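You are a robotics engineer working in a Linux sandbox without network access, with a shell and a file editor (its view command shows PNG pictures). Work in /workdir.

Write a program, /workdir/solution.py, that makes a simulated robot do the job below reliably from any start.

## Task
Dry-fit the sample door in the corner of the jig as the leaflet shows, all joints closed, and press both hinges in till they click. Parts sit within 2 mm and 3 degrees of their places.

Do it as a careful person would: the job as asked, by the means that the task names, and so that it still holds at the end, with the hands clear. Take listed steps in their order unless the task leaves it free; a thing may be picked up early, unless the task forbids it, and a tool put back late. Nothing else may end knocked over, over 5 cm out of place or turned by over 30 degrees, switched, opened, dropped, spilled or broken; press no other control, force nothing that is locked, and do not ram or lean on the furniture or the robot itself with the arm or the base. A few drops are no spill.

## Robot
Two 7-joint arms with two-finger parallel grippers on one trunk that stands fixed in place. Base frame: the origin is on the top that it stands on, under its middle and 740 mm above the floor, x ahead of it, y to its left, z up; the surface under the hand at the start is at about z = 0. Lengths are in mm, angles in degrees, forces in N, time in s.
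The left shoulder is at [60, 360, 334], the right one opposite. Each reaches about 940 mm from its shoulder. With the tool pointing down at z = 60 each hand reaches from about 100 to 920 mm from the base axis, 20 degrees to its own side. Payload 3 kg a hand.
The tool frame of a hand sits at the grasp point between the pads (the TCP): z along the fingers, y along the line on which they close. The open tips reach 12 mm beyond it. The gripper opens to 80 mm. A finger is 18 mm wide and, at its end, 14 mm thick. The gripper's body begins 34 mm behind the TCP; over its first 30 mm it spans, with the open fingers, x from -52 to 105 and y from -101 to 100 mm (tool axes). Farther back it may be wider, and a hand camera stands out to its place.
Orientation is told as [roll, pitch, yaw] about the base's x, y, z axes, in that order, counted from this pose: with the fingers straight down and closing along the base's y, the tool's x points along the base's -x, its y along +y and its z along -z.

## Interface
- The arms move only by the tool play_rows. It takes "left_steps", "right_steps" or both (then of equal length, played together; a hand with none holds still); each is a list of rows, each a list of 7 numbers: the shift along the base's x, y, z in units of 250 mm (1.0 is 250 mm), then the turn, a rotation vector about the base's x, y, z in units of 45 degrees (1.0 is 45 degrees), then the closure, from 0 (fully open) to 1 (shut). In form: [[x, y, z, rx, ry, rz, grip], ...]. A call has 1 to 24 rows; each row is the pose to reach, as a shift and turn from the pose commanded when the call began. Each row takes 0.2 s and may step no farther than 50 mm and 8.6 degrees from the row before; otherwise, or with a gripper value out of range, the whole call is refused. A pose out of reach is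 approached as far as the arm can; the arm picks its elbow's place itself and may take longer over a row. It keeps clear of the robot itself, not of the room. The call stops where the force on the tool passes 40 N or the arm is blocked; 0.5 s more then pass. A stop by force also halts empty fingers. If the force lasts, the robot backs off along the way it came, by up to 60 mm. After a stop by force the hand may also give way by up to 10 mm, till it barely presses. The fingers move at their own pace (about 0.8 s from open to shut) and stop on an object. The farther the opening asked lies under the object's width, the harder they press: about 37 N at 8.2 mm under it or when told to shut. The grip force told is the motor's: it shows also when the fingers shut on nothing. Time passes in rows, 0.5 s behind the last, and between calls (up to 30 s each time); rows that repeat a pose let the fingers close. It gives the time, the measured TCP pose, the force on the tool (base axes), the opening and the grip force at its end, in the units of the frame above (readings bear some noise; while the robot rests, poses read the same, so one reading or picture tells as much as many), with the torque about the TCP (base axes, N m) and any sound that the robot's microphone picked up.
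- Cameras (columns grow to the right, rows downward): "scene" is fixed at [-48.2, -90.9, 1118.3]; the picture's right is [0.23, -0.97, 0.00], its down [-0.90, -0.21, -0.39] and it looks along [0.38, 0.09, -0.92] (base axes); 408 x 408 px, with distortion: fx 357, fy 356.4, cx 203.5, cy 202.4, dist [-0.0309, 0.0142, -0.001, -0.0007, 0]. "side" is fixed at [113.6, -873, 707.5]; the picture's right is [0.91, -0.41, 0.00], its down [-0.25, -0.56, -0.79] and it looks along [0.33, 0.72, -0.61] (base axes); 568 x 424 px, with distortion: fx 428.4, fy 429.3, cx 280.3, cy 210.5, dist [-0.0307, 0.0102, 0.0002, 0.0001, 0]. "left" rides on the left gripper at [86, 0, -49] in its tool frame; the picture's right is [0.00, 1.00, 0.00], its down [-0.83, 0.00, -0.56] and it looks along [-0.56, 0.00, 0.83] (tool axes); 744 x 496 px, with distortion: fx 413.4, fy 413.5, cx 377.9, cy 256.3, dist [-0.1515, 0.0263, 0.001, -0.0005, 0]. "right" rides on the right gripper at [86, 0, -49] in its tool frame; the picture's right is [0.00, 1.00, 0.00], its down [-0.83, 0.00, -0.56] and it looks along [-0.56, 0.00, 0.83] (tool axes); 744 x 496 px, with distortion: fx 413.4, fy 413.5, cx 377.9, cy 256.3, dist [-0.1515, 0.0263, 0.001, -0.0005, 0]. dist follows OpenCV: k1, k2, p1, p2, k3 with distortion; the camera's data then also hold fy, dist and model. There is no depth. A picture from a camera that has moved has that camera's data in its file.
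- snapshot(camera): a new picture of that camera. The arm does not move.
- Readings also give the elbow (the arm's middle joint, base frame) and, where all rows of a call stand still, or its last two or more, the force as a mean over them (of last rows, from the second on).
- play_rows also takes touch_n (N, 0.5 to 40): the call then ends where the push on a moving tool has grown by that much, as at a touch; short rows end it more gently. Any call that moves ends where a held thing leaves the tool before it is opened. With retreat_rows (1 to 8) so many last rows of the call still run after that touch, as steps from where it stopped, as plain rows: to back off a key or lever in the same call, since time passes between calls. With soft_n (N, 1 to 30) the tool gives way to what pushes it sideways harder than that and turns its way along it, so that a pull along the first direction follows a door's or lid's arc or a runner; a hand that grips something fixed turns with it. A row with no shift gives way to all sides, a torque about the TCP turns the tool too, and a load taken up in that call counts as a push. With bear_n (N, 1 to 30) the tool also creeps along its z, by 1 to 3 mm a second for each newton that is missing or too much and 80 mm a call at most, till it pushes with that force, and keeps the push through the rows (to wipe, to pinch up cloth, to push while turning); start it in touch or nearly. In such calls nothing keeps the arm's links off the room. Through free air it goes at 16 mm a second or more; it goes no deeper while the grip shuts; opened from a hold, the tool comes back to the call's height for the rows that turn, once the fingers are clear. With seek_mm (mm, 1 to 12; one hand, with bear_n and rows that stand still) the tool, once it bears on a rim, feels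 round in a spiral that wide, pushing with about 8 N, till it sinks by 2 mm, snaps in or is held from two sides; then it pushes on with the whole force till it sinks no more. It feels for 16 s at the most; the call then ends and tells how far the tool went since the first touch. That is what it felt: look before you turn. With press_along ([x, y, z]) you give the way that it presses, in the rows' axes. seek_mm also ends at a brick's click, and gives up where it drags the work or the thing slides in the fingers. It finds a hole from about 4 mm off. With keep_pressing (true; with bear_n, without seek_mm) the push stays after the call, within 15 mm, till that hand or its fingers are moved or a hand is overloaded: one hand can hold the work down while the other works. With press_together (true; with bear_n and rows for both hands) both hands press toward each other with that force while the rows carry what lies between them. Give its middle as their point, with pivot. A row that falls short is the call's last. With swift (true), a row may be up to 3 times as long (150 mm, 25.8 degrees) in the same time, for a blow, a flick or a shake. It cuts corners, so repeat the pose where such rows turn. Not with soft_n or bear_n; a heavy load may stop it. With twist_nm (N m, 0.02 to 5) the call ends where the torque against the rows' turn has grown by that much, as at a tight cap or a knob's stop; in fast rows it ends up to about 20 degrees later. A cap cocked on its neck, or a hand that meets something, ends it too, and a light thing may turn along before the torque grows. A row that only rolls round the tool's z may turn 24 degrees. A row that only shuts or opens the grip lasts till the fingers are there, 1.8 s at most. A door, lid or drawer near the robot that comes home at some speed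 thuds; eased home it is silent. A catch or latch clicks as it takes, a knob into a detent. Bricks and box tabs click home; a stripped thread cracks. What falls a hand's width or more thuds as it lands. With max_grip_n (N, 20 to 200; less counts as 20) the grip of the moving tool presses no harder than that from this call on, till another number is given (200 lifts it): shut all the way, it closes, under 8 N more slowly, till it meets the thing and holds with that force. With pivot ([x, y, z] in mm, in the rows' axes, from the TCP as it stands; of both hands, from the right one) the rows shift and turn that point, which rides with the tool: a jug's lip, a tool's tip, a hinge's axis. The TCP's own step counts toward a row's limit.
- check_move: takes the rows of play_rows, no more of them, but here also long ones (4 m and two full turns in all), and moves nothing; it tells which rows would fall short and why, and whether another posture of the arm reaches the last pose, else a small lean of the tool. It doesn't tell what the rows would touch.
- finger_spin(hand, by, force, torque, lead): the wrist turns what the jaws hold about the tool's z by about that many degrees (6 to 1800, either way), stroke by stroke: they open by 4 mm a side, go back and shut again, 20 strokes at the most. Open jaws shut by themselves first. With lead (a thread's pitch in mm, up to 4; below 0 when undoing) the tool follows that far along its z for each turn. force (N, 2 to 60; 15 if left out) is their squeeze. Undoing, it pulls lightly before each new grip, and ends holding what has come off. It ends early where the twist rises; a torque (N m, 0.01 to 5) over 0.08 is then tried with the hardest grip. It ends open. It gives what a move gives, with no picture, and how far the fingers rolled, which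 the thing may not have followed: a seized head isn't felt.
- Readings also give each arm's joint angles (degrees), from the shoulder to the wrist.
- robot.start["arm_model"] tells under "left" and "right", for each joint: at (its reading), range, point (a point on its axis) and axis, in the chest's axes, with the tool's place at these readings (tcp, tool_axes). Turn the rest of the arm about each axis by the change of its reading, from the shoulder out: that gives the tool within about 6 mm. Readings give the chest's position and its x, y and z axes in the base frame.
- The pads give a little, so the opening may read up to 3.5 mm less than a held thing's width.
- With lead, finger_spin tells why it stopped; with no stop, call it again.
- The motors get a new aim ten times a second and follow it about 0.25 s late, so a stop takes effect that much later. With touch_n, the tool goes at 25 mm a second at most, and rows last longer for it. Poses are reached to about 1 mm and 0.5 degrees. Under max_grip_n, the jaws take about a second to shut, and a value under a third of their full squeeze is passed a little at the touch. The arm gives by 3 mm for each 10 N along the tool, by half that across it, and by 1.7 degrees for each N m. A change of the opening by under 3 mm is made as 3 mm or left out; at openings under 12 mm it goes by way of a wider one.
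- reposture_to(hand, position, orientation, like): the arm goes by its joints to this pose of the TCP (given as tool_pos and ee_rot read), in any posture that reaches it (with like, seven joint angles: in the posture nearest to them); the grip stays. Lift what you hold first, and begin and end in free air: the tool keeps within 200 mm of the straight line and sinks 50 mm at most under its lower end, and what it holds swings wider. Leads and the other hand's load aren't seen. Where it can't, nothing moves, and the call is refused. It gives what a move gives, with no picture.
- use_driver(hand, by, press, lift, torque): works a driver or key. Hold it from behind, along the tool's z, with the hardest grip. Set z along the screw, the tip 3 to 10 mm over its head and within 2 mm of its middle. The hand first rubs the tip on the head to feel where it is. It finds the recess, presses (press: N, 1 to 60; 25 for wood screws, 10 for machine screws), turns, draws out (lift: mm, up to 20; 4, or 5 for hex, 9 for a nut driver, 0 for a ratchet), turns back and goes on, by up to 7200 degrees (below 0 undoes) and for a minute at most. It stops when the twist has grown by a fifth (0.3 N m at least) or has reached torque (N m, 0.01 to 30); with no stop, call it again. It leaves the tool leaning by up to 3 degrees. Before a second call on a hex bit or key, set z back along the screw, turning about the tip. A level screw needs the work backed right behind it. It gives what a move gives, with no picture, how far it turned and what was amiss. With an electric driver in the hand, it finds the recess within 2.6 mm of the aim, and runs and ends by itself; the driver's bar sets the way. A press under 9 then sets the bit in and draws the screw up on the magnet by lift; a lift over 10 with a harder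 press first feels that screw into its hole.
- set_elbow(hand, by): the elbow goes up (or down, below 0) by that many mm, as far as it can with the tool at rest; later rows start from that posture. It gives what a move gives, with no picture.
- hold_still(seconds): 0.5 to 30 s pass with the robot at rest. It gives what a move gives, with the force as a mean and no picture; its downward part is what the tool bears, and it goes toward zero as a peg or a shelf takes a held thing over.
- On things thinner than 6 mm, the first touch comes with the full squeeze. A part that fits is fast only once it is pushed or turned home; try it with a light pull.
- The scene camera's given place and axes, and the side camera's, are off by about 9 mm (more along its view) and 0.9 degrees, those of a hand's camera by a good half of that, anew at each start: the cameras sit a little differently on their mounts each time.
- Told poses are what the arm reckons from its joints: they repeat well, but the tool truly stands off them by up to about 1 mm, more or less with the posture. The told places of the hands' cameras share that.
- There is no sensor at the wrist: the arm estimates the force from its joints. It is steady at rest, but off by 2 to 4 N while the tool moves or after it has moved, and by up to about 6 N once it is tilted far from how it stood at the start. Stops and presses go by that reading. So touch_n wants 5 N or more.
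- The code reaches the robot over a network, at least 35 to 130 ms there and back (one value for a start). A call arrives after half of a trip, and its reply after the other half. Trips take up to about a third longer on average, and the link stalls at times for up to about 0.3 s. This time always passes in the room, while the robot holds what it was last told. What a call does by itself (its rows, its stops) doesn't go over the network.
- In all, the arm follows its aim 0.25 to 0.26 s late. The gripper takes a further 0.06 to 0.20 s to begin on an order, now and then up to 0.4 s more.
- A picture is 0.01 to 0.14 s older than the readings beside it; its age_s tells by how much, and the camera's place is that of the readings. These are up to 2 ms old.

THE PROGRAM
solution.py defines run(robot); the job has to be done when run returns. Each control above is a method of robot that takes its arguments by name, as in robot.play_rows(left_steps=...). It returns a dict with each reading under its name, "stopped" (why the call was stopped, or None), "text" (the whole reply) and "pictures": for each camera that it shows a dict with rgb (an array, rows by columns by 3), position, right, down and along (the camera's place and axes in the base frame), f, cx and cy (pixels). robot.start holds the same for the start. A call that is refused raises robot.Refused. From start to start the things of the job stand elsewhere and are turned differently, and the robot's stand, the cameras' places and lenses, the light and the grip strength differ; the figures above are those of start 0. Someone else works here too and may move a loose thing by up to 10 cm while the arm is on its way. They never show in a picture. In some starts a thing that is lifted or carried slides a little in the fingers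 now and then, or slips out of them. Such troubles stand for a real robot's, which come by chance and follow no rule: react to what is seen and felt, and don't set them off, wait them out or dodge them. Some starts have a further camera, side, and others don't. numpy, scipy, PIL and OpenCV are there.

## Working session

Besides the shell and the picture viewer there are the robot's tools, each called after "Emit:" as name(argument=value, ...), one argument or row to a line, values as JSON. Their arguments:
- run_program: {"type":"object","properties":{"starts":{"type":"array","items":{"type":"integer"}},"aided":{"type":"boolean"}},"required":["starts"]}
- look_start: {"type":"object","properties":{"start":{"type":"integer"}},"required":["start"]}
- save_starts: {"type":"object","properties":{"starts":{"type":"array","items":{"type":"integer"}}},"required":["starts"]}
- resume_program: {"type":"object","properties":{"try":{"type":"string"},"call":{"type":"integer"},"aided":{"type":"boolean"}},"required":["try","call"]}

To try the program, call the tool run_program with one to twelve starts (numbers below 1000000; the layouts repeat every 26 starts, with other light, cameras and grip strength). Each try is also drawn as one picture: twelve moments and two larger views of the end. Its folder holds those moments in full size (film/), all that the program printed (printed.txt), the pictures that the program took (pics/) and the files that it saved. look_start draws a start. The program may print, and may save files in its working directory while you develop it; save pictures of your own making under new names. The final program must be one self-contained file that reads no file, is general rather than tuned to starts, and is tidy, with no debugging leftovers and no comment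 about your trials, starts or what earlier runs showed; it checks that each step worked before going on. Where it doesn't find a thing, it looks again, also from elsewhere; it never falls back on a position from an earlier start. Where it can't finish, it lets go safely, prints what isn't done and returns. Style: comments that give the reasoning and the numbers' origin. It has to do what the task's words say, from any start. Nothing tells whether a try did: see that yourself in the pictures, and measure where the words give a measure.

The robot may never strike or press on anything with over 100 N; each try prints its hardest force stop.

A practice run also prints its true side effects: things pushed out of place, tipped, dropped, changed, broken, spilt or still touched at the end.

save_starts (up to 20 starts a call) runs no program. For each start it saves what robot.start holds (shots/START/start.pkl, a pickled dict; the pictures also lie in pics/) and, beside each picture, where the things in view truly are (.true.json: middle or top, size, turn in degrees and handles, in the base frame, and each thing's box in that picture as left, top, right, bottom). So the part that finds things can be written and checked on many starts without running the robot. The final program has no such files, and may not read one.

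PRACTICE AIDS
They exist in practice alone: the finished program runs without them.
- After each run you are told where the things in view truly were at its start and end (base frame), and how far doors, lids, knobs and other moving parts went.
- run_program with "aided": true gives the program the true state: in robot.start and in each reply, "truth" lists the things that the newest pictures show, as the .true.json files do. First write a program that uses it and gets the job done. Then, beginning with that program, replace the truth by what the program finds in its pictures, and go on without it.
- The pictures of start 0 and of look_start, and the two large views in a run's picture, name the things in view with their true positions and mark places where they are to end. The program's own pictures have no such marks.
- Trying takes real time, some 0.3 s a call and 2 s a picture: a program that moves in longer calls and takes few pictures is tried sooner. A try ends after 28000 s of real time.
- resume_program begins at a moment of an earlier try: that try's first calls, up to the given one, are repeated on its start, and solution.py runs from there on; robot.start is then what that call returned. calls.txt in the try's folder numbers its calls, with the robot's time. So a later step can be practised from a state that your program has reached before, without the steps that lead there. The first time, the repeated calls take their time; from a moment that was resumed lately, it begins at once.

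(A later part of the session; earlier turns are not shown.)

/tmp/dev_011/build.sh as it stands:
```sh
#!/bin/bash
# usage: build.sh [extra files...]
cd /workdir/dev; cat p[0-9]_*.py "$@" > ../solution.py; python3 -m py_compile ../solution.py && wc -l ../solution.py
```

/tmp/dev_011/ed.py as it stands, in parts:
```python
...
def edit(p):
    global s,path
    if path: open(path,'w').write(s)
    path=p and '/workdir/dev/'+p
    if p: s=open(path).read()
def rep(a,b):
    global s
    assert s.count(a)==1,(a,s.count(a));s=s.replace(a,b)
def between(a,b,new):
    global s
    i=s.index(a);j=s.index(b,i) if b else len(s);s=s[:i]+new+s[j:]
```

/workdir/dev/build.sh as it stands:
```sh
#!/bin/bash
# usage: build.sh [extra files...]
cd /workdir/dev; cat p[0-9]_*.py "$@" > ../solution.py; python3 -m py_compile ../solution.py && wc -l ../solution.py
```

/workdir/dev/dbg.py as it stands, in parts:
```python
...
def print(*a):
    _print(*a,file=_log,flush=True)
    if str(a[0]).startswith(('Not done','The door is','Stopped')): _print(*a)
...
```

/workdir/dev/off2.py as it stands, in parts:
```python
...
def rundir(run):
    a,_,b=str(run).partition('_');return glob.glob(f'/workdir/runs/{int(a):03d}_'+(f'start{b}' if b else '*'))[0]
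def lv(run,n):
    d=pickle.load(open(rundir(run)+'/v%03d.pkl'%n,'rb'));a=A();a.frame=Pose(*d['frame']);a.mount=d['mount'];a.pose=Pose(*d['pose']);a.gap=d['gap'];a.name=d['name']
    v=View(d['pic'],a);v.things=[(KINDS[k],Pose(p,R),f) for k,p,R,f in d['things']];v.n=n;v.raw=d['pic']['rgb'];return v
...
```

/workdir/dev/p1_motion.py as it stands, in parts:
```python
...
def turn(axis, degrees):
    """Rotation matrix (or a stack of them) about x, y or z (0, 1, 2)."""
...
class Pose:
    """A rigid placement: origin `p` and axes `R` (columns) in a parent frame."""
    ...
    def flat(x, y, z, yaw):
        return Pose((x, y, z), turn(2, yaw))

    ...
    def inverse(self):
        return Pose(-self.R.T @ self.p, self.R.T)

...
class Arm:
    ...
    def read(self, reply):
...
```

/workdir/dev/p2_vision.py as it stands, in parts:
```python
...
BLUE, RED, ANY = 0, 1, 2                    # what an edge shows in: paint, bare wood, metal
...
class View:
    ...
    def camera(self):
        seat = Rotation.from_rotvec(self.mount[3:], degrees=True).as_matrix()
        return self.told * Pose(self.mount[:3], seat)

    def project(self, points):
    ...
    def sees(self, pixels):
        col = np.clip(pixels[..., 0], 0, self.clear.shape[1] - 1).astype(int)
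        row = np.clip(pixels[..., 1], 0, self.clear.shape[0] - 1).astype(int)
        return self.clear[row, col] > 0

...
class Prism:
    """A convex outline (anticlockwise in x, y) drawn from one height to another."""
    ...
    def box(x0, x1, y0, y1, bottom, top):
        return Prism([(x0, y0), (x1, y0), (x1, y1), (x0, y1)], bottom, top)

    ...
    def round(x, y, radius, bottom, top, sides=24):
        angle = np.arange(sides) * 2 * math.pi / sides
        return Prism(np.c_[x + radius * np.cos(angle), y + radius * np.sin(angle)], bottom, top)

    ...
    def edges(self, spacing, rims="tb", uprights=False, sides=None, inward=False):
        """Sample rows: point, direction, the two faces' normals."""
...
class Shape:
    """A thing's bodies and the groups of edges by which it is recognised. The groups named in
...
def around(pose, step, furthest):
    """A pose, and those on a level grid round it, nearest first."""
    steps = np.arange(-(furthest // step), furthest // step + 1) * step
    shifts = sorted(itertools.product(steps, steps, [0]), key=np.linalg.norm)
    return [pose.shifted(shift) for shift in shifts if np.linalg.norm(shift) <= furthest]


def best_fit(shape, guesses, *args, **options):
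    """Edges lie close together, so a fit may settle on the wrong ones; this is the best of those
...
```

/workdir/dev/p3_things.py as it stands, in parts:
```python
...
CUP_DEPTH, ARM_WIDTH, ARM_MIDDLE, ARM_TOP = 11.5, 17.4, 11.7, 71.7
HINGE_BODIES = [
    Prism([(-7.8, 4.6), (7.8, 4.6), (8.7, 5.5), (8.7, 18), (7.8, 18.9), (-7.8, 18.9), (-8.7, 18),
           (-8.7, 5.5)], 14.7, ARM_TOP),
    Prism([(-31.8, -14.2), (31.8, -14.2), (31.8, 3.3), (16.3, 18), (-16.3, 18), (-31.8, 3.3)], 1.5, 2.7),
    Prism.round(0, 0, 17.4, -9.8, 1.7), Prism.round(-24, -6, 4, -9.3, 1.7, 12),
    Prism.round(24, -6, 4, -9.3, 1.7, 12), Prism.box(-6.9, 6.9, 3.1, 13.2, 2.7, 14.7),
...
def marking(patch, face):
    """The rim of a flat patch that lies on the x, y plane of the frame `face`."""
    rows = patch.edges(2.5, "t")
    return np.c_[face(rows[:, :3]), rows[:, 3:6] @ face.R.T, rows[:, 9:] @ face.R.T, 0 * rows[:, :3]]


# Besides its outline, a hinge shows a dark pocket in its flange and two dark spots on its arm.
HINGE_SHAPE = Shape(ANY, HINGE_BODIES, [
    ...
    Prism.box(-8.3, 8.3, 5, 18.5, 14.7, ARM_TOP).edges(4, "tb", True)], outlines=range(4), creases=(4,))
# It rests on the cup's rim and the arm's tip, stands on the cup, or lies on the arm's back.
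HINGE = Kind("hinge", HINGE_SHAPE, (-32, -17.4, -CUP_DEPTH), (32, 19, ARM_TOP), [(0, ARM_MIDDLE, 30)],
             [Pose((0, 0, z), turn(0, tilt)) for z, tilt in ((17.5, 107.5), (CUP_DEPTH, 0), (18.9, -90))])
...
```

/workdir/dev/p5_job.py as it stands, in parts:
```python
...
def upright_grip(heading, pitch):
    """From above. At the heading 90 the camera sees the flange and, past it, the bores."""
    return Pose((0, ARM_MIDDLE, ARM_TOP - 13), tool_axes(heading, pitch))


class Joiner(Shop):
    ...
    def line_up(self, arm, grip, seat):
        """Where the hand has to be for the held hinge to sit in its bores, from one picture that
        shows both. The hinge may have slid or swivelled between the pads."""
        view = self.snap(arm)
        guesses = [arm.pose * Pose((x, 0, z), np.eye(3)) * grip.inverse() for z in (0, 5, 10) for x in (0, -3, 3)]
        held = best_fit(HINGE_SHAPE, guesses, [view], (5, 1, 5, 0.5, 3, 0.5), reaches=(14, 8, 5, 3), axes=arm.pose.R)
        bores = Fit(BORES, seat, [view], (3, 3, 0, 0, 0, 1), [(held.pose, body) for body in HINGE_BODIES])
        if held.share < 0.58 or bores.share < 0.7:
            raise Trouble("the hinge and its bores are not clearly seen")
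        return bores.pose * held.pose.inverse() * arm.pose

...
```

```bash
cd /workdir && cat /tmp/h1.py; echo ------; cat /tmp/h5.py; echo -----; cat dev/off2.py; echo ----; cat /tmp/m4.py; echo ---; cat dev/ed.py
```

```text
import sys
sys.argv=sys.argv[:1]
exec(open('/workdir/dev/off2.py').read())
ims=[]
for n in (14,17,24,30,36,13):
    v=lv('34_141',n)
    p=Pose.flat(24,663.7,0,-83.5)*HINGE.rests[2]
    f=best_fit(HINGE_SHAPE,around(p,4,12),[v]);f0=Fit(HINGE_SHAPE,p,[v],reaches=(3,2,2))
    print(n,f.pose.p.round(1),round(f.pose.yaw,1),'%.2f'%f.share,f.shares.round(2),np.bincount(HINGE_SHAPE.group,f.shown),'| %.2f'%f0.share,f0.shares.round(2))
    ims.append(draw(v,[(HINGE_SHAPE,f.pose)],3,350))
tile(ims,3)
------
import sys
sys.argv=sys.argv[:1]
exec(open('/workdir/dev/off2.py').read())
S=HINGE_SHAPE
plain=Shape(ANY,HINGE_BODIES,[np.c_[S.points,S.along,S.face,S.other_face][(S.group==g)&~S.crease] for g in range(3)],outlines=range(3))
def spots(v,pose):
    out=[]
    for z in (33.5,56):
        g=np.stack(np.meshgrid(np.arange(-6,6.01,.2),np.arange(z-7,z+7.01,.2)),-1).reshape(-1,2)
        pts=np.c_[g[:,0],0*g[:,0]+4.6,g[:,1]];px=v.project(pose(pts))
        if not v.sees(px).all(): return None
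        c=v.colours(px).mean(1);r=np.hypot(g[:,0],g[:,1]-z);lo=np.median(c[r<1.5]);hi=np.median(c[(r>5.3)&(r<6.2)])
        m=(c<(lo+hi)/2)&(r<6)
        if hi<lo*1.3: return None
        out+=[g[m,0].mean(),g[m,1].mean(),math.sqrt(m.sum()*.04/math.pi)]
    return np.array(out)
for n in (13,14,17,18,19,24,30,36):
    v=lv('34_141',n);p=Pose.flat(24,663.7,0,-83.5)*HINGE.rests[2]
    f=Fit(plain,p,[v],reaches=(4,3,2,2));e=f.pose.inverse()(v.camera.p);print(n,f.pose.p.round(1),'%.2f'%f.share,e.round(),spots(v,f.pose))
k=0
for run in ('32_143','32_144','32_146','30_129','30_134','30_135'):
  for fn in sorted(glob.glob(rundir(run)+'/v*.pkl'))[-25:]:
    v=lv(run,int(fn[-7:-4]))
    for kind,p,fitted in v.things:
        if kind is HINGE and p.R[2,2]>.9 and np.linalg.norm(v.camera.p-p.p)<260:
            e=p.inverse()(v.camera.p)
            if e[1]>-40: continue
            f=Fit(plain,p,[v],reaches=(6,4,3,2,2));s=spots(v,f.pose)
            if s is not None and f.share>.5: print(run,v.n,'%.2f'%f.share,e.round(),s)
-----
exec(open('/workdir/dev/off.py').read())
KINDS={k.name:k for k in (BORED_STILE,PLAIN_STILE,RAIL,SLAT,HINGE)}
class A: pass
def rundir(run):
    a,_,b=str(run).partition('_');return glob.glob(f'/workdir/runs/{int(a):03d}_'+(f'start{b}' if b else '*'))[0]
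def lv(run,n):
    d=pickle.load(open(rundir(run)+'/v%03d.pkl'%n,'rb'));a=A();a.frame=Pose(*d['frame']);a.mount=d['mount'];a.pose=Pose(*d['pose']);a.gap=d['gap'];a.name=d['name']
    v=View(d['pic'],a);v.things=[(KINDS[k],Pose(p,R),f) for k,p,R,f in d['things']];v.n=n;v.raw=d['pic']['rgb'];return v
def lab(im,t): return cv2.putText(im,str(t),(5,22),0,.7,(0,0,255),2)
def sheet(run,ns,cols=3,f=.7,over=True):
    vs=[lv(run,n) for n in ns];tile([lab(draw(v,[(k.shape,p) for k,p,_ in v.things] if over else [],f),v.n) for v in vs],cols)
if __name__=='__main__' and len(sys.argv)>2:
    ns=[int(x) for x in sys.argv[2].split(',')];sheet(sys.argv[1],ns,1 if len(ns)==1 else 2 if len(ns)<=4 else 3,float(sys.argv[3]) if len(sys.argv)>3 else (1 if len(ns)<=4 else .7),len(sys.argv)<5)
----
class Done(Exception): pass
def run(robot):
    j=restore(robot);j.get_ready=lambda:None
    k=STEPS[len(j.boards)].kind if len(j.boards)<8 else HINGE
    j.target=min((t for t in j.loose if t.kind is k),key=lambda t:np.linalg.norm(t.pose.p[:2]-NEAR_TO))
    old=j.fit_next;n=len(j.fitted)
    def fn():
        if len(j.fitted)>=n+MORE: raise Done
        old()
    j.fit_next=fn
    global PATIENCE;PATIENCE=5
    try: j.build()
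    except (Done,Trouble): pass
---
path=None
def edit(p):
    global s,path
    if path: open(path,'w').write(s)
    path=p and '/workdir/dev/'+p
    if p: s=open(path).read()
def rep(a,b):
    global s
    assert s.count(a)==1,(a,s.count(a));s=s.replace(a,b)
def between(a,b,new):
    global s
    i=s.index(a);j=s.index(b,i) if b else len(s);s=s[:i]+new+s[j:]
```

```bash
cd /workdir && dev/build.sh >/dev/null; cat dev/off.py; cat > /tmp/h6.py <<'E'
import sys
sys.argv=sys.argv[:1]
exec(open('/workdir/dev/off2.py').read())
def shape(mode):
    bodies=list(HINGE_BODIES)
    spots=[]
    if mode=='old': spots=[marking(Prism.round(0, z, 3.8, 0, 0, 10), Pose((0, 4.6, 0), turn(0, 90))) for z in (32.6, 55.3)]
    if mode=='new':
        spots=[marking(Prism.round(0, z, 3.5, 0, 0, 10), Pose((0, 6.2, 0), turn(0, 90))) for z in (35.0, 57.3)]
        bodies[0]=Prism([(-8.7,6.2),(8.7,6.2),(8.7, 18), (7.8, 18.9), (-7.8, 18.9), (-8.7, 18)],14.7,ARM_TOP)
    return Shape(ANY, bodies, [
    np.vstack([HINGE_BODIES[0].edges(4, "tb", sides=(0, 2, 4, 6)), HINGE_BODIES[0].edges(4, "", True)]),
    np.vstack([HINGE_BODIES[1].edges(4), HINGE_BODIES[5].edges(3, "", True)]),
    np.vstack([body.edges(3.5, "b", True) for body in HINGE_BODIES[2:5]]),
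    np.vstack([marking(Prism.box(-10.65, 10.65, -12.2, 13.8, 0, 0), Pose.flat(0, 0, 2.7, 0))]+spots),
    Prism.box(-8.3, 8.3, 5, 18.5, 14.7, ARM_TOP).edges(4, "tb", True)], outlines=range(4), creases=(4,))
S={m:shape(m) for m in ('old','new','none')}
for n in (14,17,24,30,36,13):
    v=lv('34_141',n)
    p=Pose.flat(24,663.7,0,-83.5)*HINGE.rests[2]
    print(n,end=' ')
    for m,s in S.items():
        f=best_fit(s,around(p,4,12),[v]);print('|',m,f.pose.p.round(1),round(f.pose.yaw,1),'%.2f'%f.share,f.shares.round(2),end=' ')
    print()
for run in ('32_143','32_144','30_129','30_134'):
  for fn in sorted(glob.glob(rundir(run)+'/v*.pkl'))[-25:]:
    v=lv(run,int(fn[-7:-4]))
    for kind,p,fitted in v.things:
        if kind is HINGE and not fitted and np.linalg.norm(v.camera.p-p.p)<230 and v.sees(v.project(p.p)):
            print(run,v.n,'up' if p.R[2,2]>.9 else 'ly' if p.R[2,1]>0 else 'back',end=' ')
            for m,s in S.items():
                f=best_fit(s,around(p,4,4),[v]);print('|',m,f.pose.p.round(1),'%.2f'%f.share,f.shares.round(2),end=' ')
            print()
E
OMP_NUM_THREADS=1 timeout 500 python3 /tmp/h6.py 2>&1 | head -70
```

```text
import sys,pickle,glob,json,os,time
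exec(''.join(open(n).read() for n in sorted(glob.glob('/workdir/dev/p[0-9]_*.py'))))
np.set_printoptions(suppress=True,precision=2,linewidth=160)
class FakeArm:
    def __init__(s,pic,mount,gap=80):
        s.frame=Pose.flat(0,0,0,0);s.mount=mount
        u,_,vt=np.linalg.svd(np.c_[pic['right'],pic['down'],pic['along']])
        cam=Pose(pic['position'],u@vt);seat=Pose(CAMERA_AT,np.c_[(0,1,0),(-.827,0,-.562),(-.562,0,.827)])
        s.pose=cam*seat.inverse();s.gap=gap
def load(f,mounts,n=None,gap=80):
    pic,o=pickle.load(open(f,'rb'));b=os.path.basename(f)
    n=n or o.get('arm') or ('left' if b.startswith(('parts','stile','rail','g')) or (b[0]=='l' and b[1].isdigit()) else 'right')
    return View(pic,FakeArm(pic,mounts[n],gap))
def draw(v,items,f=2,crop=None,covers=()):
    im=cv2.resize(np.clip(255*(v.rgb/255)**.8,0,255).astype(np.uint8),None,fx=f,fy=f,interpolation=cv2.INTER_CUBIC);allp=[]
    for shape,pose in items:
        k=shape.samples(pose,v,covers);px=v.project(pose(shape.points[k]));allp+=list(px)
        for x,y in px: cv2.circle(im,(int((x+.5)*f),int((y+.5)*f)),1,(0,255,0),-1)
    if crop:
        c=(np.mean(allp,0)*f).astype(int) if allp else (0,0);im=np.pad(im,((crop,crop),(crop,crop),(0,0)))[c[1]:c[1]+2*crop,c[0]:c[0]+2*crop]
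    return np.ascontiguousarray(im[::-1,::-1,::-1])
def tile(ims,cols,out='/tmp/l.png'):
    ims=list(ims)+[ims[0]*0]*(-len(ims)%cols);cv2.imwrite(out,np.vstack([np.hstack(ims[i:i+cols]) for i in range(0,len(ims),cols)]))
14 | old [ 24.2 663.5  18.9] -83.4 0.61 [0.7  0.74 0.63 0.15] | new [ 24.2 663.5  18.9] -83.4 0.64 [0.7  0.79 0.63 0.2 ] | none [ 24.2 663.5  18.9] -83.4 0.70 [0.7  0.76 0.63] 
17 | old [ 24.4 664.   18.9] -83.5 0.70 [0.79 0.73 0.93 0.2 ] | new [ 24.5 664.   18.9] -83.5 0.76 [0.79 0.7  0.96 0.55] | none [ 24.4 664.   18.9] -83.5 0.81 [0.79 0.73 0.93] 
24 | old [ 25.  663.7  18.9] -85.4 0.42 [0.4  0.35 0.59 0.25] | new [ 24.3 663.8  18.9] -83.4 0.67 [0.77 0.79 0.63 0.25] | none [ 24.6 663.6  18.9] -85.1 0.47 [0.38 0.41 0.63] 
30 | old [ 20.1 663.   18.9] -83.3 0.47 [0.7  0.29 0.44 0.25] | new [ 24.5 663.6  18.9] -83.4 0.65 [0.74 0.71 0.66 0.3 ] | none [ 24.4 663.6  18.9] -83.4 0.70 [0.75 0.71 0.61] 
36 | old [ 23.7 664.5  18.9] -83.2 0.66 [0.88 0.72 0.56 0.15] | new [ 23.8 664.6  18.9] -83.3 0.66 [0.88 0.72 0.58 0.15] | none [ 23.9 664.6  18.9] -83.3 0.75 [0.9  0.69 0.58] 
13 | old [ 23.7 663.5  18.9] -83.5 0.73 [0.85 0.59 0.91 0.63] | new [ 23.5 663.5  18.9] -83.5 0.76 [0.74 0.65 0.91 0.76] | none [ 23.7 663.5  18.9] -83.5 0.80 [0.82 0.59 0.91 0.9 ] 
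32_143 73 ly | old [-55.5 600.5  17.5] 0.69 [0.61 0.74 0.76] | new [-55.5 600.5  17.5] 0.69 [0.61 0.74 0.76] | none [-55.5 600.5  17.5] 0.69 [0.61 0.74 0.76] 
32_143 74 ly | old [-55.6 600.6  17.5] 0.82 [0.95 0.68 0.82] | new [-55.6 600.6  17.5] 0.82 [0.95 0.68 0.82] | none [-55.6 600.6  17.5] 0.82 [0.95 0.68 0.82] 
32_143 75 ly | old [127.6 207.3  41.8] 0.71 [0.53 0.81 0.91] | new [127.6 207.3  41.8] 0.71 [0.53 0.81 0.91] | none [127.6 207.3  41.8] 0.71 [0.53 0.81 0.91] 
32_143 76 ly | old [127.8 207.8  41.8] 0.75 [0.76 0.86 0.62] | new [127.8 207.8  41.8] 0.75 [0.76 0.86 0.62] | none [127.8 207.8  41.8] 0.75 [0.76 0.86 0.62] 
32_143 77 up | old [150.3 280.   42.5] 0.62 [0.72 0.56] | new [150.4 280.   42.5] 0.59 [0.7  0.55 0.4 ] | none [150.3 280.   42.5] 0.62 [0.72 0.56] 
32_143 78 up | old [149.4 279.6  42.5] 0.78 [0.67 0.76 0.5  0.94] | new [149.3 279.7  42.5] 0.67 [0.67 0.76 0.5  0.61] | none [149.3 279.7  42.5] 0.79 [0.7  0.79 0.5  1.  ] 
32_143 81 ly | old [-15.2 477.6  17.5] 0.71 [0.61 0.81 0.79] | new [-15.2 477.6  17.5] 0.71 [0.61 0.81 0.79] | none [-15.2 477.6  17.5] 0.71 [0.61 0.81 0.79] 
32_143 82 ly | old [-15.6 477.3  17.5] 0.67 [0.6  0.62 0.85] | new [-15.6 477.3  17.5] 0.67 [0.6  0.62 0.85] | none [-15.6 477.3  17.5] 0.67 [0.6  0.62 0.85] 
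32_143 83 ly | old [156.4 203.3  41.8] 0.70 [0.72 0.72 0.64] | new [156.4 203.3  41.8] 0.70 [0.72 0.72 0.64] | none [156.4 203.3  41.8] 0.70 [0.72 0.72 0.64] 
32_143 84 ly | old [156.6 203.9  41.8] 0.80 [0.83 0.92 0.65] | new [156.6 203.9  41.8] 0.80 [0.83 0.92 0.65] | none [156.6 203.9  41.8] 0.80 [0.83 0.92 0.65] 
32_143 85 up | old [110.2 279.2  42.5] 0.58 [0.63 0.53 0.5 ] | new [110.5 279.3  42.5] 0.59 [0.85 0.43 0.27] | none [110.2 279.2  42.5] 0.58 [0.63 0.53 0.5 ] 
32_143 86 up | old [108.9 278.9  42.5] 0.74 [0.48 0.89 0.62 0.88] | new [108.9 279.1  42.5] 0.66 [0.52 0.87 0.5  0.65] | none [108.9 279.1  42.5] 0.74 [0.48 0.92 0.5  1.  ] 
32_144 71 ly | old [-13.4 533.9  17.5] 0.69 [0.63 0.77 0.73] | new [-13.4 533.9  17.5] 0.69 [0.63 0.77 0.73] | none [-13.4 533.9  17.5] 0.69 [0.63 0.77 0.73] 
32_144 72 ly | old [-13.7 533.7  17.5] 0.68 [0.55 0.82 0.76] | new [-13.7 533.7  17.5] 0.68 [0.55 0.82 0.76] | none [-13.7 533.7  17.5] 0.68 [0.55 0.82 0.76] 
32_144 73 ly | old [129.2 203.5  41.8] 0.68 [0.74 0.71 0.55] | new [129.2 203.5  41.8] 0.68 [0.74 0.71 0.55] | none [129.2 203.5  41.8] 0.68 [0.74 0.71 0.55] 
32_144 74 ly | old [129.  203.4  41.8] 0.81 [0.88 0.97 0.56] | new [129.  203.4  41.8] 0.81 [0.88 0.97 0.56] | none [129.  203.4  41.8] 0.81 [0.88 0.97 0.56] 
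32_144 75 up | old [109.5 279.9  42.5] 0.71 [0.42 0.77 1.  ] | new [109.5 279.9  42.5] 0.70 [0.44 0.77 0.85] | none [109.5 279.9  42.5] 0.71 [0.42 0.77 1.  ] 
32_144 76 up | old [109.7 280.1  42.5] 0.74 [0.59 0.76 1.   0.84] | new [109.6 280.3  42.5] 0.70 [0.54 0.89 1.   0.63] | none [109.7 280.2  42.5] 0.78 [0.57 0.82 1.   1.  ] 
32_144 79 ly | old [-74.6 433.3  17.5] 0.66 [0.66 0.6  0.73] | new [-74.6 433.3  17.5] 0.66 [0.66 0.6  0.73] | none [-74.6 433.3  17.5] 0.66 [0.66 0.6  0.73] 
32_144 80 ly | old [-75.5 433.2  17.5] 0.81 [0.86 0.79 0.73] | new [-75.5 433.2  17.5] 0.81 [0.86 0.79 0.73] | none [-75.5 433.2  17.5] 0.81 [0.86 0.79 0.73] 
32_144 81 ly | old [128.4 102.8  41.8] 0.62 [0.56 0.81 0.53] | new [128.4 102.8  41.8] 0.62 [0.56 0.81 0.53] | none [128.4 102.8  41.8] 0.62 [0.56 0.81 0.53] 
32_144 82 ly | old [128.7 103.2  41.8] 0.77 [0.79 0.72 0.79] | new [128.7 103.2  41.8] 0.77 [0.79 0.72 0.79] | none [128.7 103.2  41.8] 0.77 [0.79 0.72 0.79] 
32_144 83 up | old [149.6 278.6  42.5] 0.87 [0.83 0.79 0.75 1.  ] | new [149.6 278.5  42.5] 0.70 [0.72 0.79 0.75 0.59] | none [149.6 278.6  42.5] 0.80 [0.74 0.79 0.69 0.97] 
32_144 84 up | old [149.7 278.4  42.5] 0.75 [0.52 0.89 1.   0.82] | new [149.7 278.5  42.5] 0.67 [0.48 0.89 1.   0.63] | none [149.7 278.5  42.5] 0.78 [0.5  0.89 1.   1.  ] 
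30_129 78 ly | old [-67.7 611.   17.5] 0.72 [0.66 0.81 0.72] | new [-67.7 611.   17.5] 0.72 [0.66 0.81 0.72] | none [-67.7 611.   17.5] 0.72 [0.66 0.81 0.72] 
30_129 79 ly | old [-68.3 610.9  17.5] 0.82 [0.86 0.65 0.93] | new [-68.3 610.9  17.5] 0.82 [0.86 0.65 0.93] | none [-68.3 610.9  17.5] 0.82 [0.86 0.65 0.93] 
30_129 80 ly | old [127.8 206.8  41.8] 0.73 [0.62 0.86 0.78] | new [127.8 206.8  41.8] 0.73 [0.62 0.86 0.78] | none [127.8 206.8  41.8] 0.73 [0.62 0.86 0.78] 
30_129 81 ly | old [127.8 206.4  41.8] 0.88 [0.9  0.92 0.79] | new [127.8 206.4  41.8] 0.88 [0.9  0.92 0.79] | none [127.8 206.4  41.8] 0.88 [0.9  0.92 0.79] 
30_129 82 up | old [150.1 278.8  42.5] 0.65 [0.76 0.53] | new [150.1 278.8  42.5] 0.60 [0.76 0.53 0.11] | none [150.1 278.8  42.5] 0.65 [0.76 0.53] 
30_129 83 up | old [150.1 278.7  42.5] 0.78 [0.72 0.71 0.62 0.92] | new [150.1 278.8  42.5] 0.68 [0.72 0.74 0.5  0.63] | none [150.1 278.7  42.5] 0.78 [0.72 0.74 0.5  1.  ] 
30_129 86 ly | old [-204.9  469.1   17.5] 0.67 [0.56 0.69 0.84] | new [-204.9  469.1   17.5] 0.67 [0.56 0.69 0.84] | none [-204.9  469.1   17.5] 0.67 [0.56 0.69 0.84] 
30_129 87 ly | old [-204.1  468.8   17.5] 0.70 [0.61 0.68 0.7  0.92] | new [-204.1  468.8   17.5] 0.70 [0.61 0.68 0.7  0.92] | none [-204.1  468.8   17.5] 0.70 [0.61 0.68 0.7  0.92] 
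30_129 88 ly | old [128.3  95.4  41.8] 0.66 [0.59 0.81 0.64] | new [128.3  95.4  41.8] 0.66 [0.59 0.81 0.64] | none [128.3  95.4  41.8] 0.66 [0.59 0.81 0.64] 
30_129 89 ly | old [128.4  96.5  41.8] 0.76 [0.74 0.72 0.82] | new [128.4  96.5  41.8] 0.76 [0.74 0.72 0.82] | none [128.4  96.5  41.8] 0.76 [0.74 0.72 0.82] 
30_129 90 up | old [150.6 278.8  42.5] 0.82 [0.65 0.8  0.88 0.96] | new [150.6 278.8  42.5] 0.66 [0.59 0.78 0.88 0.59] | none [150.6 278.8  42.5] 0.72 [0.59 0.8  0.88 0.77] 
30_129 91 up | old [150.5 278.9  42.5] 0.69 [0.59 0.71 0.83 0.76] | new [150.4 279.   42.5] 0.65 [0.5  0.79 0.83 0.65] | none [150.5 278.9  42.5] 0.71 [0.63 0.71 0.83 0.83] 
30_134 74 ly | old [-36.2 620.2  17.5] 0.71 [0.59 0.81 0.81] | new [-36.2 620.2  17.5] 0.71 [0.59 0.81 0.81] | none [-36.2 620.2  17.5] 0.71 [0.59 0.81 0.81] 
30_134 75 ly | old [-35.8 620.1  17.5] 0.75 [0.62 0.94 0.79] | new [-35.8 620.1  17.5] 0.75 [0.62 0.94 0.79] | none [-35.8 620.1  17.5] 0.75 [0.62 0.94 0.79] 
30_134 76 ly | old [127.8  99.5  41.8] 0.78 [0.81 0.83 0.69] | new [127.8  99.5  41.8] 0.78 [0.81 0.83 0.69] | none [127.8  99.5  41.8] 0.78 [0.81 0.83 0.69] 
30_134 77 ly | old [127.5  99.8  41.8] 0.75 [0.74 0.75 0.77] | new [127.5  99.8  41.8] 0.75 [0.74 0.75 0.77] | none [127.5  99.8  41.8] 0.75 [0.74 0.75 0.77] 
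30_134 78 up | old [150.8 278.   42.5] 0.76 [0.63 0.69 0.75 0.92] | new [150.8 278.   42.5] 0.65 [0.63 0.64 0.75 0.64] | none [150.8 278.   42.5] 0.74 [0.63 0.66 0.75 1.  ] 
30_134 79 up | old [151.1 277.9  42.5] 0.81 [0.7  0.89 1.   0.84] | new [151.1 278.   42.5] 0.73 [0.72 0.86 1.   0.6 ] | none [151.1 278.   42.5] 0.83 [0.72 0.86 1.   0.93] 
30_134 82 ly | old [-106.1  439.6   17.5] 0.71 [0.63 0.89 0.66] | new [-106.1  439.6   17.5] 0.71 [0.63 0.89 0.66] | none [-106.1  439.6   17.5] 0.71 [0.63 0.89 0.66] 
30_134 83 ly | old [-105.7  440.3   17.5] 0.72 [0.96 0.48 0.67 0.72] | new [-105.7  440.3   17.5] 0.72 [0.96 0.48 0.67 0.72] | none [-105.7  440.3   17.5] 0.72 [0.96 0.48 0.67 0.72] 
30_134 84 ly | old [129.   96.8  41.8] 0.74 [0.71 0.83 0.69] | new [129.   96.8  41.8] 0.74 [0.71 0.83 0.69] | none [129.   96.8  41.8] 0.74 [0.71 0.83 0.69] 
30_134 85 ly | old [128.4  97.1  41.8] 0.73 [0.67 0.75 0.77] | new [128.4  97.1  41.8] 0.73 [0.67 0.75 0.77] | none [128.4  97.1  41.8] 0.73 [0.67 0.75 0.77] 
30_134 86 up | old [151.  278.9  42.5] 0.80 [0.78 0.63 0.75 0.96] | new [150.9 278.8  42.5] 0.68 [0.76 0.69 0.69 0.6 ] | none [150.9 278.8  42.5] 0.78 [0.74 0.69 0.69 1.  ] 
30_134 87 up | old [151.2 278.9  42.5] 0.79 [0.59 0.83 0.88 0.94] | new [151.1 279.   42.5] 0.66 [0.52 0.83 1.   0.62] | none [151.1 279.   42.5] 0.76 [0.52 0.83 1.   0.97] 
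```

```bash
cd /workdir && sed -n '1,/^S={/p' /tmp/h6.py > /tmp/h7.py && cat >> /tmp/h7.py <<'E'
for run in ('32_143','32_144','30_129','30_134','32_146','32_147','32_148','32_149','30_130','30_131'):
  for fn in sorted(glob.glob(rundir(run)+'/v*.pkl'))[-25:]:
    v=lv(run,int(fn[-7:-4]));a=v.arm
    if 10<a.gap<20 and abs(a.pose.p[2]-117)<6:
        pitch=math.degrees(math.acos(min(1,-a.pose.R[2,2])))
        print(run,v.n,round(pitch),end=' ')
        res=[]
        for m in ('old','none'):
            best=None
            for pt in (0,-10,10,20):
                if abs(abs(pt)-pitch)>3: continue
                grip=upright_grip(90,pt)
                if (a.pose*grip.inverse()).R[2,2]<.99: continue
                guesses = [a.pose * Pose((x, 0, z), np.eye(3)) * grip.inverse() for z in (0, 5, 10) for x in (0, -3, 3)]
                f = best_fit(S[m], guesses, [v], (5, 1, 5, 0.5, 3, 0.5), reaches=(14, 8, 5, 3), axes=a.pose.R)
                print('|',m,f.pose.p.round(2),'%.2f'%f.share,f.shares.round(2),end=' ')
        print()
E
OMP_NUM_THREADS=1 timeout 500 python3 /tmp/h7.py 2>&1 | head -40
```

```text
32_143 79 0 | old [21.17 62.53 59.4 ] 0.87 [0.93 0.79 0.81 0.94] | none [20.81 62.49 58.88] 0.91 [0.89 0.87 0.88 1.  ] 
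32_143 87 0 | old [ 20.99 242.27  58.9 ] 0.88 [0.84 0.79 0.88 0.96] | none [ 21.02 242.28  58.92] 0.85 [0.72 0.79 0.88 1.  ] 
32_144 77 0 | old [22.94 63.07 59.35] 0.86 [0.81 0.82 0.75 0.94] | none [22.58 63.07 58.79] 0.84 [0.75 0.76 0.81 1.  ] 
32_144 85 0 | old [ 22.18 242.25  59.43] 0.83 [0.81 0.71 0.81 0.94] | none [ 21.81 242.25  58.8 ] 0.84 [0.75 0.74 0.88 1.  ] 
30_129 84 0 | old [20.3  63.44 59.16] 0.85 [0.86 0.76 0.75 0.94] | none [19.95 63.42 58.64] 0.88 [0.75 0.84 0.88 1.  ] 
30_129 92 0 | old [ 21.52 242.33  59.02] 0.82 [0.81 0.66 0.75 0.96] | none [ 21.43 242.32  57.97] 0.79 [0.67 0.66 0.92 1.  ] 
30_134 80 0 | old [22.68 62.84 58.62] 0.82 [0.58 0.72 0.94 0.96] | none [22.39 62.83 58.23] 0.84 [0.79 0.74 0.81 1.  ] 
30_134 88 0 | old [ 21.75 242.84  59.53] 0.80 [0.74 0.61 0.88 0.94] | none [ 21.57 242.82  59.27] 0.83 [0.79 0.69 0.88 1.  ] 
32_146 75 0 | old [22.19 63.35 60.03] 0.86 [0.75 0.82 0.75 0.96] | none [21.86 63.3  59.51] 0.88 [0.81 0.82 0.88 1.  ] 
32_146 91 0 | old [ 22.63 242.73  59.28] 0.88 [0.75 0.82 0.88 0.96] | none [ 22.37 242.68  58.89] 0.90 [0.81 0.89 0.81 1.  ] 
32_147 78 0 | old [22.93 63.35 58.65] 0.85 [0.94 0.74 0.75 0.94] | none [22.68 63.31 58.26] 0.85 [0.81 0.79 0.75 1.  ] 
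32_147 88 0 | old [ 22.69 243.17  58.3 ] 0.89 [0.75 0.84 0.94 0.96] | none [ 22.54 243.16  57.92] 0.88 [0.75 0.84 0.94 0.97] 
32_148 82 0 | old [21.36 62.1  59.25] 0.83 [0.81 0.71 0.75 0.96] | none [20.94 62.01 58.66] 0.91 [0.88 0.89 0.81 1.  ] 
32_148 90 0 | old [ 21.95 243.39  59.62] 0.87 [0.86 0.74 0.94 0.94] | none [ 21.53 243.35  58.77] 0.87 [0.56 0.84 1.   1.  ] 
32_149 148 0 | old [24.79 61.6  60.06] 0.86 [0.79 0.76 0.88 0.94] | none [24.34 61.56 59.32] 0.87 [0.56 0.87 0.94 1.  ] 
32_149 158 0 | old [ 23.02 242.02  60.25] 0.85 [0.79 0.74 0.88 0.94] | none [ 22.8  242.01  59.84] 0.86 [0.6  0.82 0.94 1.  ] 
30_130 80 0 | old [21.19 62.81 58.6 ] 0.88 [0.76 0.82 0.88 0.96] | none [21.14 62.84 58.48] 0.90 [0.94 0.8  0.88 1.  ] 
30_130 88 0 | old [ 21.35 242.65  59.62] 0.85 [0.76 0.79 0.75 0.96] | none [ 21.32 242.64  59.57] 0.85 [0.71 0.84 0.75 1.  ] 
30_131 100 0 | old [22.69 62.5  59.67] 0.83 [0.84 0.68 0.75 0.96] | none [22.67 62.49 59.61] 0.82 [0.84 0.68 0.75 1.  ] 
30_131 108 0 | old [ 22.69 243.2   58.88] 0.85 [0.89 0.66 0.88 0.96] | none [ 22.35 243.19  58.28] 0.88 [0.84 0.79 0.88 1.  ] 
```

```bash
cd /workdir && cat > /tmp/e.py <<'E'
exec(open('/workdir/dev/ed.py').read())
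edit('p3_things.py')
between("# Besides its outline, a hinge shows","# It rests on the cup's rim",'''def hinge_shape(*markings):
    return Shape(ANY, HINGE_BODIES, [
        np.vstack([HINGE_BODIES[0].edges(4, "tb", sides=(0, 2, 4, 6)), HINGE_BODIES[0].edges(4, "", True)]),
        np.vstack([HINGE_BODIES[1].edges(4), HINGE_BODIES[5].edges(3, "", True)]),
        np.vstack([body.edges(3.5, "b", True) for body in HINGE_BODIES[2:5]]), np.vstack(markings),
        Prism.box(-8.3, 8.3, 5, 18.5, 14.7, ARM_TOP).edges(4, "tb", True)], outlines=range(4), creases=(4,))


# Besides its outline, a hinge shows a dark pocket in its flange. Two dark spots on its arm are not
# flat, so they serve only from the one side from which the camera sees a hinge in the fingers.
POCKET = marking(Prism.box(-10.65, 10.65, -12.2, 13.8, 0, 0), Pose.flat(0, 0, 2.7, 0))
SPOTS = [marking(Prism.round(0, z, 3.8, 0, 0, 10), Pose((0, 4.6, 0), turn(0, 90))) for z in (32.6, 55.3)]
HINGE_SHAPE, HELD_HINGE = hinge_shape(POCKET), hinge_shape(POCKET, *SPOTS)
''')
edit('p5_job.py')
rep("held = best_fit(HINGE_SHAPE,","held = best_fit(HELD_HINGE,")
edit(None)
E
python3 /tmp/e.py; python3 dev/mkres.py 32_141 77 > /tmp/state.py; echo 'NEAR_TO=(-44,650);MORE=1' >> /tmp/state.py; dev/build.sh dbg.py /tmp/state.py /tmp/m4.py; cat dev/dry.py | head -40; (for n in $(seq 0 12); do OMP_NUM_THREADS=1 python3 dev/dry.py $n > /tmp/dry$n.txt 2>&1; done) > /dev/null 2>&1 &
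```

```text
2095 ../solution.py
exec(open('/workdir/dev/drylib.py').read())
ATTEMPTS=7
r=R();j=Joiner(r);r.arms={a.name:a for a in j.arms};t=time.time()
try: j.build();j.stand_back();e='OK'
except Trouble as x: e='FAIL %s'%x
print(S,jig.p[:2],e,'t%.0f cpu%.0f'%(r.t,time.time()-t),' '.join(log))
```

Emit:
resume_program(
  try="032_start141",
  call=493,
)

```text
start 141: the program ran to its end; ended at 886 s after 106 calls; force stops 0; side effects: none; picture: runs/035_start141/film.png
truly, at the start (base frame, mm): bored stile middle [308.0, 369.0, 10.0], turned 4.0 degrees; door rail middle [264.0, 542.0, 10.0], turned -6.0 degrees; door rail middle [592.0, 432.0, 10.0], turned -15.0 degrees; plain stile middle [276.0, 453.0, 10.0], turned 1.0 degrees; beaded slat middle [212.0, -232.0, 15.0], turned -98.0 degrees; beaded slat middle [281.0, -244.0, 15.0], turned -99.0 degrees; beaded slat middle [350.0, -253.0, 15.0], turned -98.0 degrees; beaded slat middle [419.0, -266.0, 15.0], turned -99.0 degrees; cup hinge middle [514.0, -395.0, 9.0], turned -97.0 degrees; cup hinge middle [632.0, -223.0, 9.0], turned -40.0 degrees; leaflet middle [654.0, 103.0, 133.0], turned -90.0 degrees; toe kick clip middle [495.0, -471.0, 14.0], turned -96.0 degrees; palm sander switch middle [898.0, -318.0, 223.0], turned to -0.0 degrees (shut 0.0, open 50.0); leg mount middle [387.0, -472.0, 28.0], turned 0.0 degrees; slat rest middle [316.0, -248.0, 6.0], turned -99.0 degrees; battery pack middle [930.0, -280.0, 297.0], turned -130.0 degrees
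truly, at the end (base frame, mm): bored stile middle [472.0, 107.0, 22.0], turned -90.0 degrees; door rail middle [372.0, -17.0, 22.0], turned -180.0 degrees; door rail middle [372.0, 231.0, 22.0], turned 0.0 degrees; plain stile middle [272.0, 107.0, 22.0], turned 90.0 degrees; beaded slat middle [313.0, 106.0, 21.0], turned 90.0 degrees; beaded slat middle [353.0, 108.0, 21.0], turned -90.0 degrees; beaded slat middle [393.0, 107.0, 21.0], turned -90.0 degrees; beaded slat middle [433.0, 106.0, 21.0], turned -90.0 degrees; cup hinge middle [479.0, 197.0, 61.0], turned -90.0 degrees; cup hinge middle [632.0, -223.0, 9.0], turned -40.0 degrees; leaflet middle [654.0, 103.0, 133.0], turned -90.0 degrees; slat rest middle [316.0, -248.0, 6.0], turned -99.0 degrees
truly, parts that move: palm sander switch turns from 0 (shut) to 50 (open) degrees: -0 at the start, -0 to -0 on the way, -0 at the end; moisture meter power button slides from 0 (shut) to 3 (open) mm: -0 at the start, -0 to -0 on the way, -0 at the end; line laser switch turns from 0 (shut) to 50 (open) degrees: -0 at the start, -0 to -0 on the way, -0 at the end
```

```bash
cd /workdir && cut -c1-170 runs/035_start141/log.txt | head -70; cat runs/035_start141/printed.txt | head; cat dev/sum.sh
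```

```text
  best measure [1] [-43.2 656.9  17.5] y83.1 t107.5 moved [ 1.4 10.   0. ] s0.79 w0.75 k0.23
t743 hinge [-43.2 656.9  17.5] y83.1 t107.5
t747 REVIEW (-0.1 0.3 0.0) (-0.0 0.1 -0.0) (0.0 0.0 0.0) (0.0 0.0 0.0) (0.0 0.0 0.0) (0.0 0.0 0.0) (-0.0 0.5 -0.0) (0.4 0.0 -0.1)
t750 hinge [-43.  657.3  17.5] y83.3 t107.5
 > stage
  fit measure [4] [-43.  657.2  16.7] y81.6 t107.1 moved [ 0.5  0.1 -0.8] s0.48 w0.24 k1.34 
  gap0 r t764 aim [-50.9 629.3  17. ] d [ 0.1 -0.3 -0.2] F [-1.3  2.1  1.7] gap 11.8 J [6, 30, -5, 131, -39, 28, -45]  
t782 hinge [127.4 205.2  41.8] y-2.3 t107.5
 > stand_up
  gap0 r t793 aim [124.9 145.3  42.6] d [-0.2 -0.3  0.4] F [-1.   2.9  0.8] gap 17.5 J [59, 55, 5, 79, -21, 91, -16]  
  OTHER POSTURE r [-55, 69, 79, 158, 30, -12, -117] [-55, 67, 73, 159, 7, -11, -97]
t819 hinge [110.5 280.   42.5] y-0.3 t0.0
 > press_in
  gap0 r t836 aim [109.8 291.9 101.2] d [ 0.6 -0.2 -0.2] F [ 1.6  2.  -0.3] gap 17.9 J [-37, 56, 77, 138, -74, 58, -177]  
  best line_up [9] [21.8 62.8 59.3] y90.1 t0.8 moved [-0.4  0.   0.2] s0.87 w0.50 k0.57
  fit line_up [9] [22.3 62.2 31. ] y90.1 t0.0 moved [-0.1 -0.7  0. ] s0.98 w0.95 k0.21 
  lineup [ 1.2 -0.6 -0.1] [12.  62.2 89.6] y0.1 t179.1
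  inserted [-0.4  0.8  2.2] r t860 aim [11.5 62.8 92.1] d [ 0.1  0.1 -0.3] F [ 0.9  1.2 -0.1] gap 17.9 J [61, 44, -10, 90, 8, 46, 48]  
  move r t864 aim [11.5 62.8 84.1] d [-0.2 -0.6  6.3] F [ 2.4  5.1 12.1] gap 17.9 J [60, 45, -10, 89, 9, 47, 48]  
  move r t864 aim [11.5 62.8 82.1] d [-0.3 -0.7  8.2] F [ 1.8  3.6 14.7] gap 17.9 J [60, 45, -10, 89, 9, 46, 48]  
  HEARD snap t866 [ 2.3  4.4 16.9]
  move r t866 aim [11.5 62.8 80.1] d [-0.5 -0.7  9.3] F [ 2.3  4.4 16.9] gap 17.9 J [60, 45, -10, 89, 9, 46, 48]  
t872 REVIEW (-0.4 1.1 -0.1) (0.0 0.5 -0.0) (0.0 0.0 0.0) (0.0 0.0 0.0) (0.0 0.0 0.0) (0.0 0.0 0.0) (-0.0 0.8 -0.0) (-0.3 0.6 0.0)
 > push 1 [-1.5 -1.5]
t886 REVIEW (-0.3 0.7 0.1) (0.0 0.7 0.1) (0.0 0.0 0.0) (0.0 0.0 0.0) (0.0 0.0 0.0) (0.0 0.0 0.0) (-0.0 0.8 -0.0) (-0.3 0.7 0.1)
#!/bin/bash
# usage: sum.sh RUN : one block per start with its setbacks
for d in /workdir/runs/$(printf %03d $1)_*; do echo "== $(basename $d) $(tail -1 $d/log.txt | cut -c1-60) | acts: $(grep '^ >' $d/log.txt | awk '{print $2}' | sort | uniq -c | awk '{printf "%s %s ",$2,$1}')"; grep -n "TROUBLE" $d/log.txt | cut -c1-110 | head -${2:-8}; grep REVIEW $d/log.txt | tail -1; done
```

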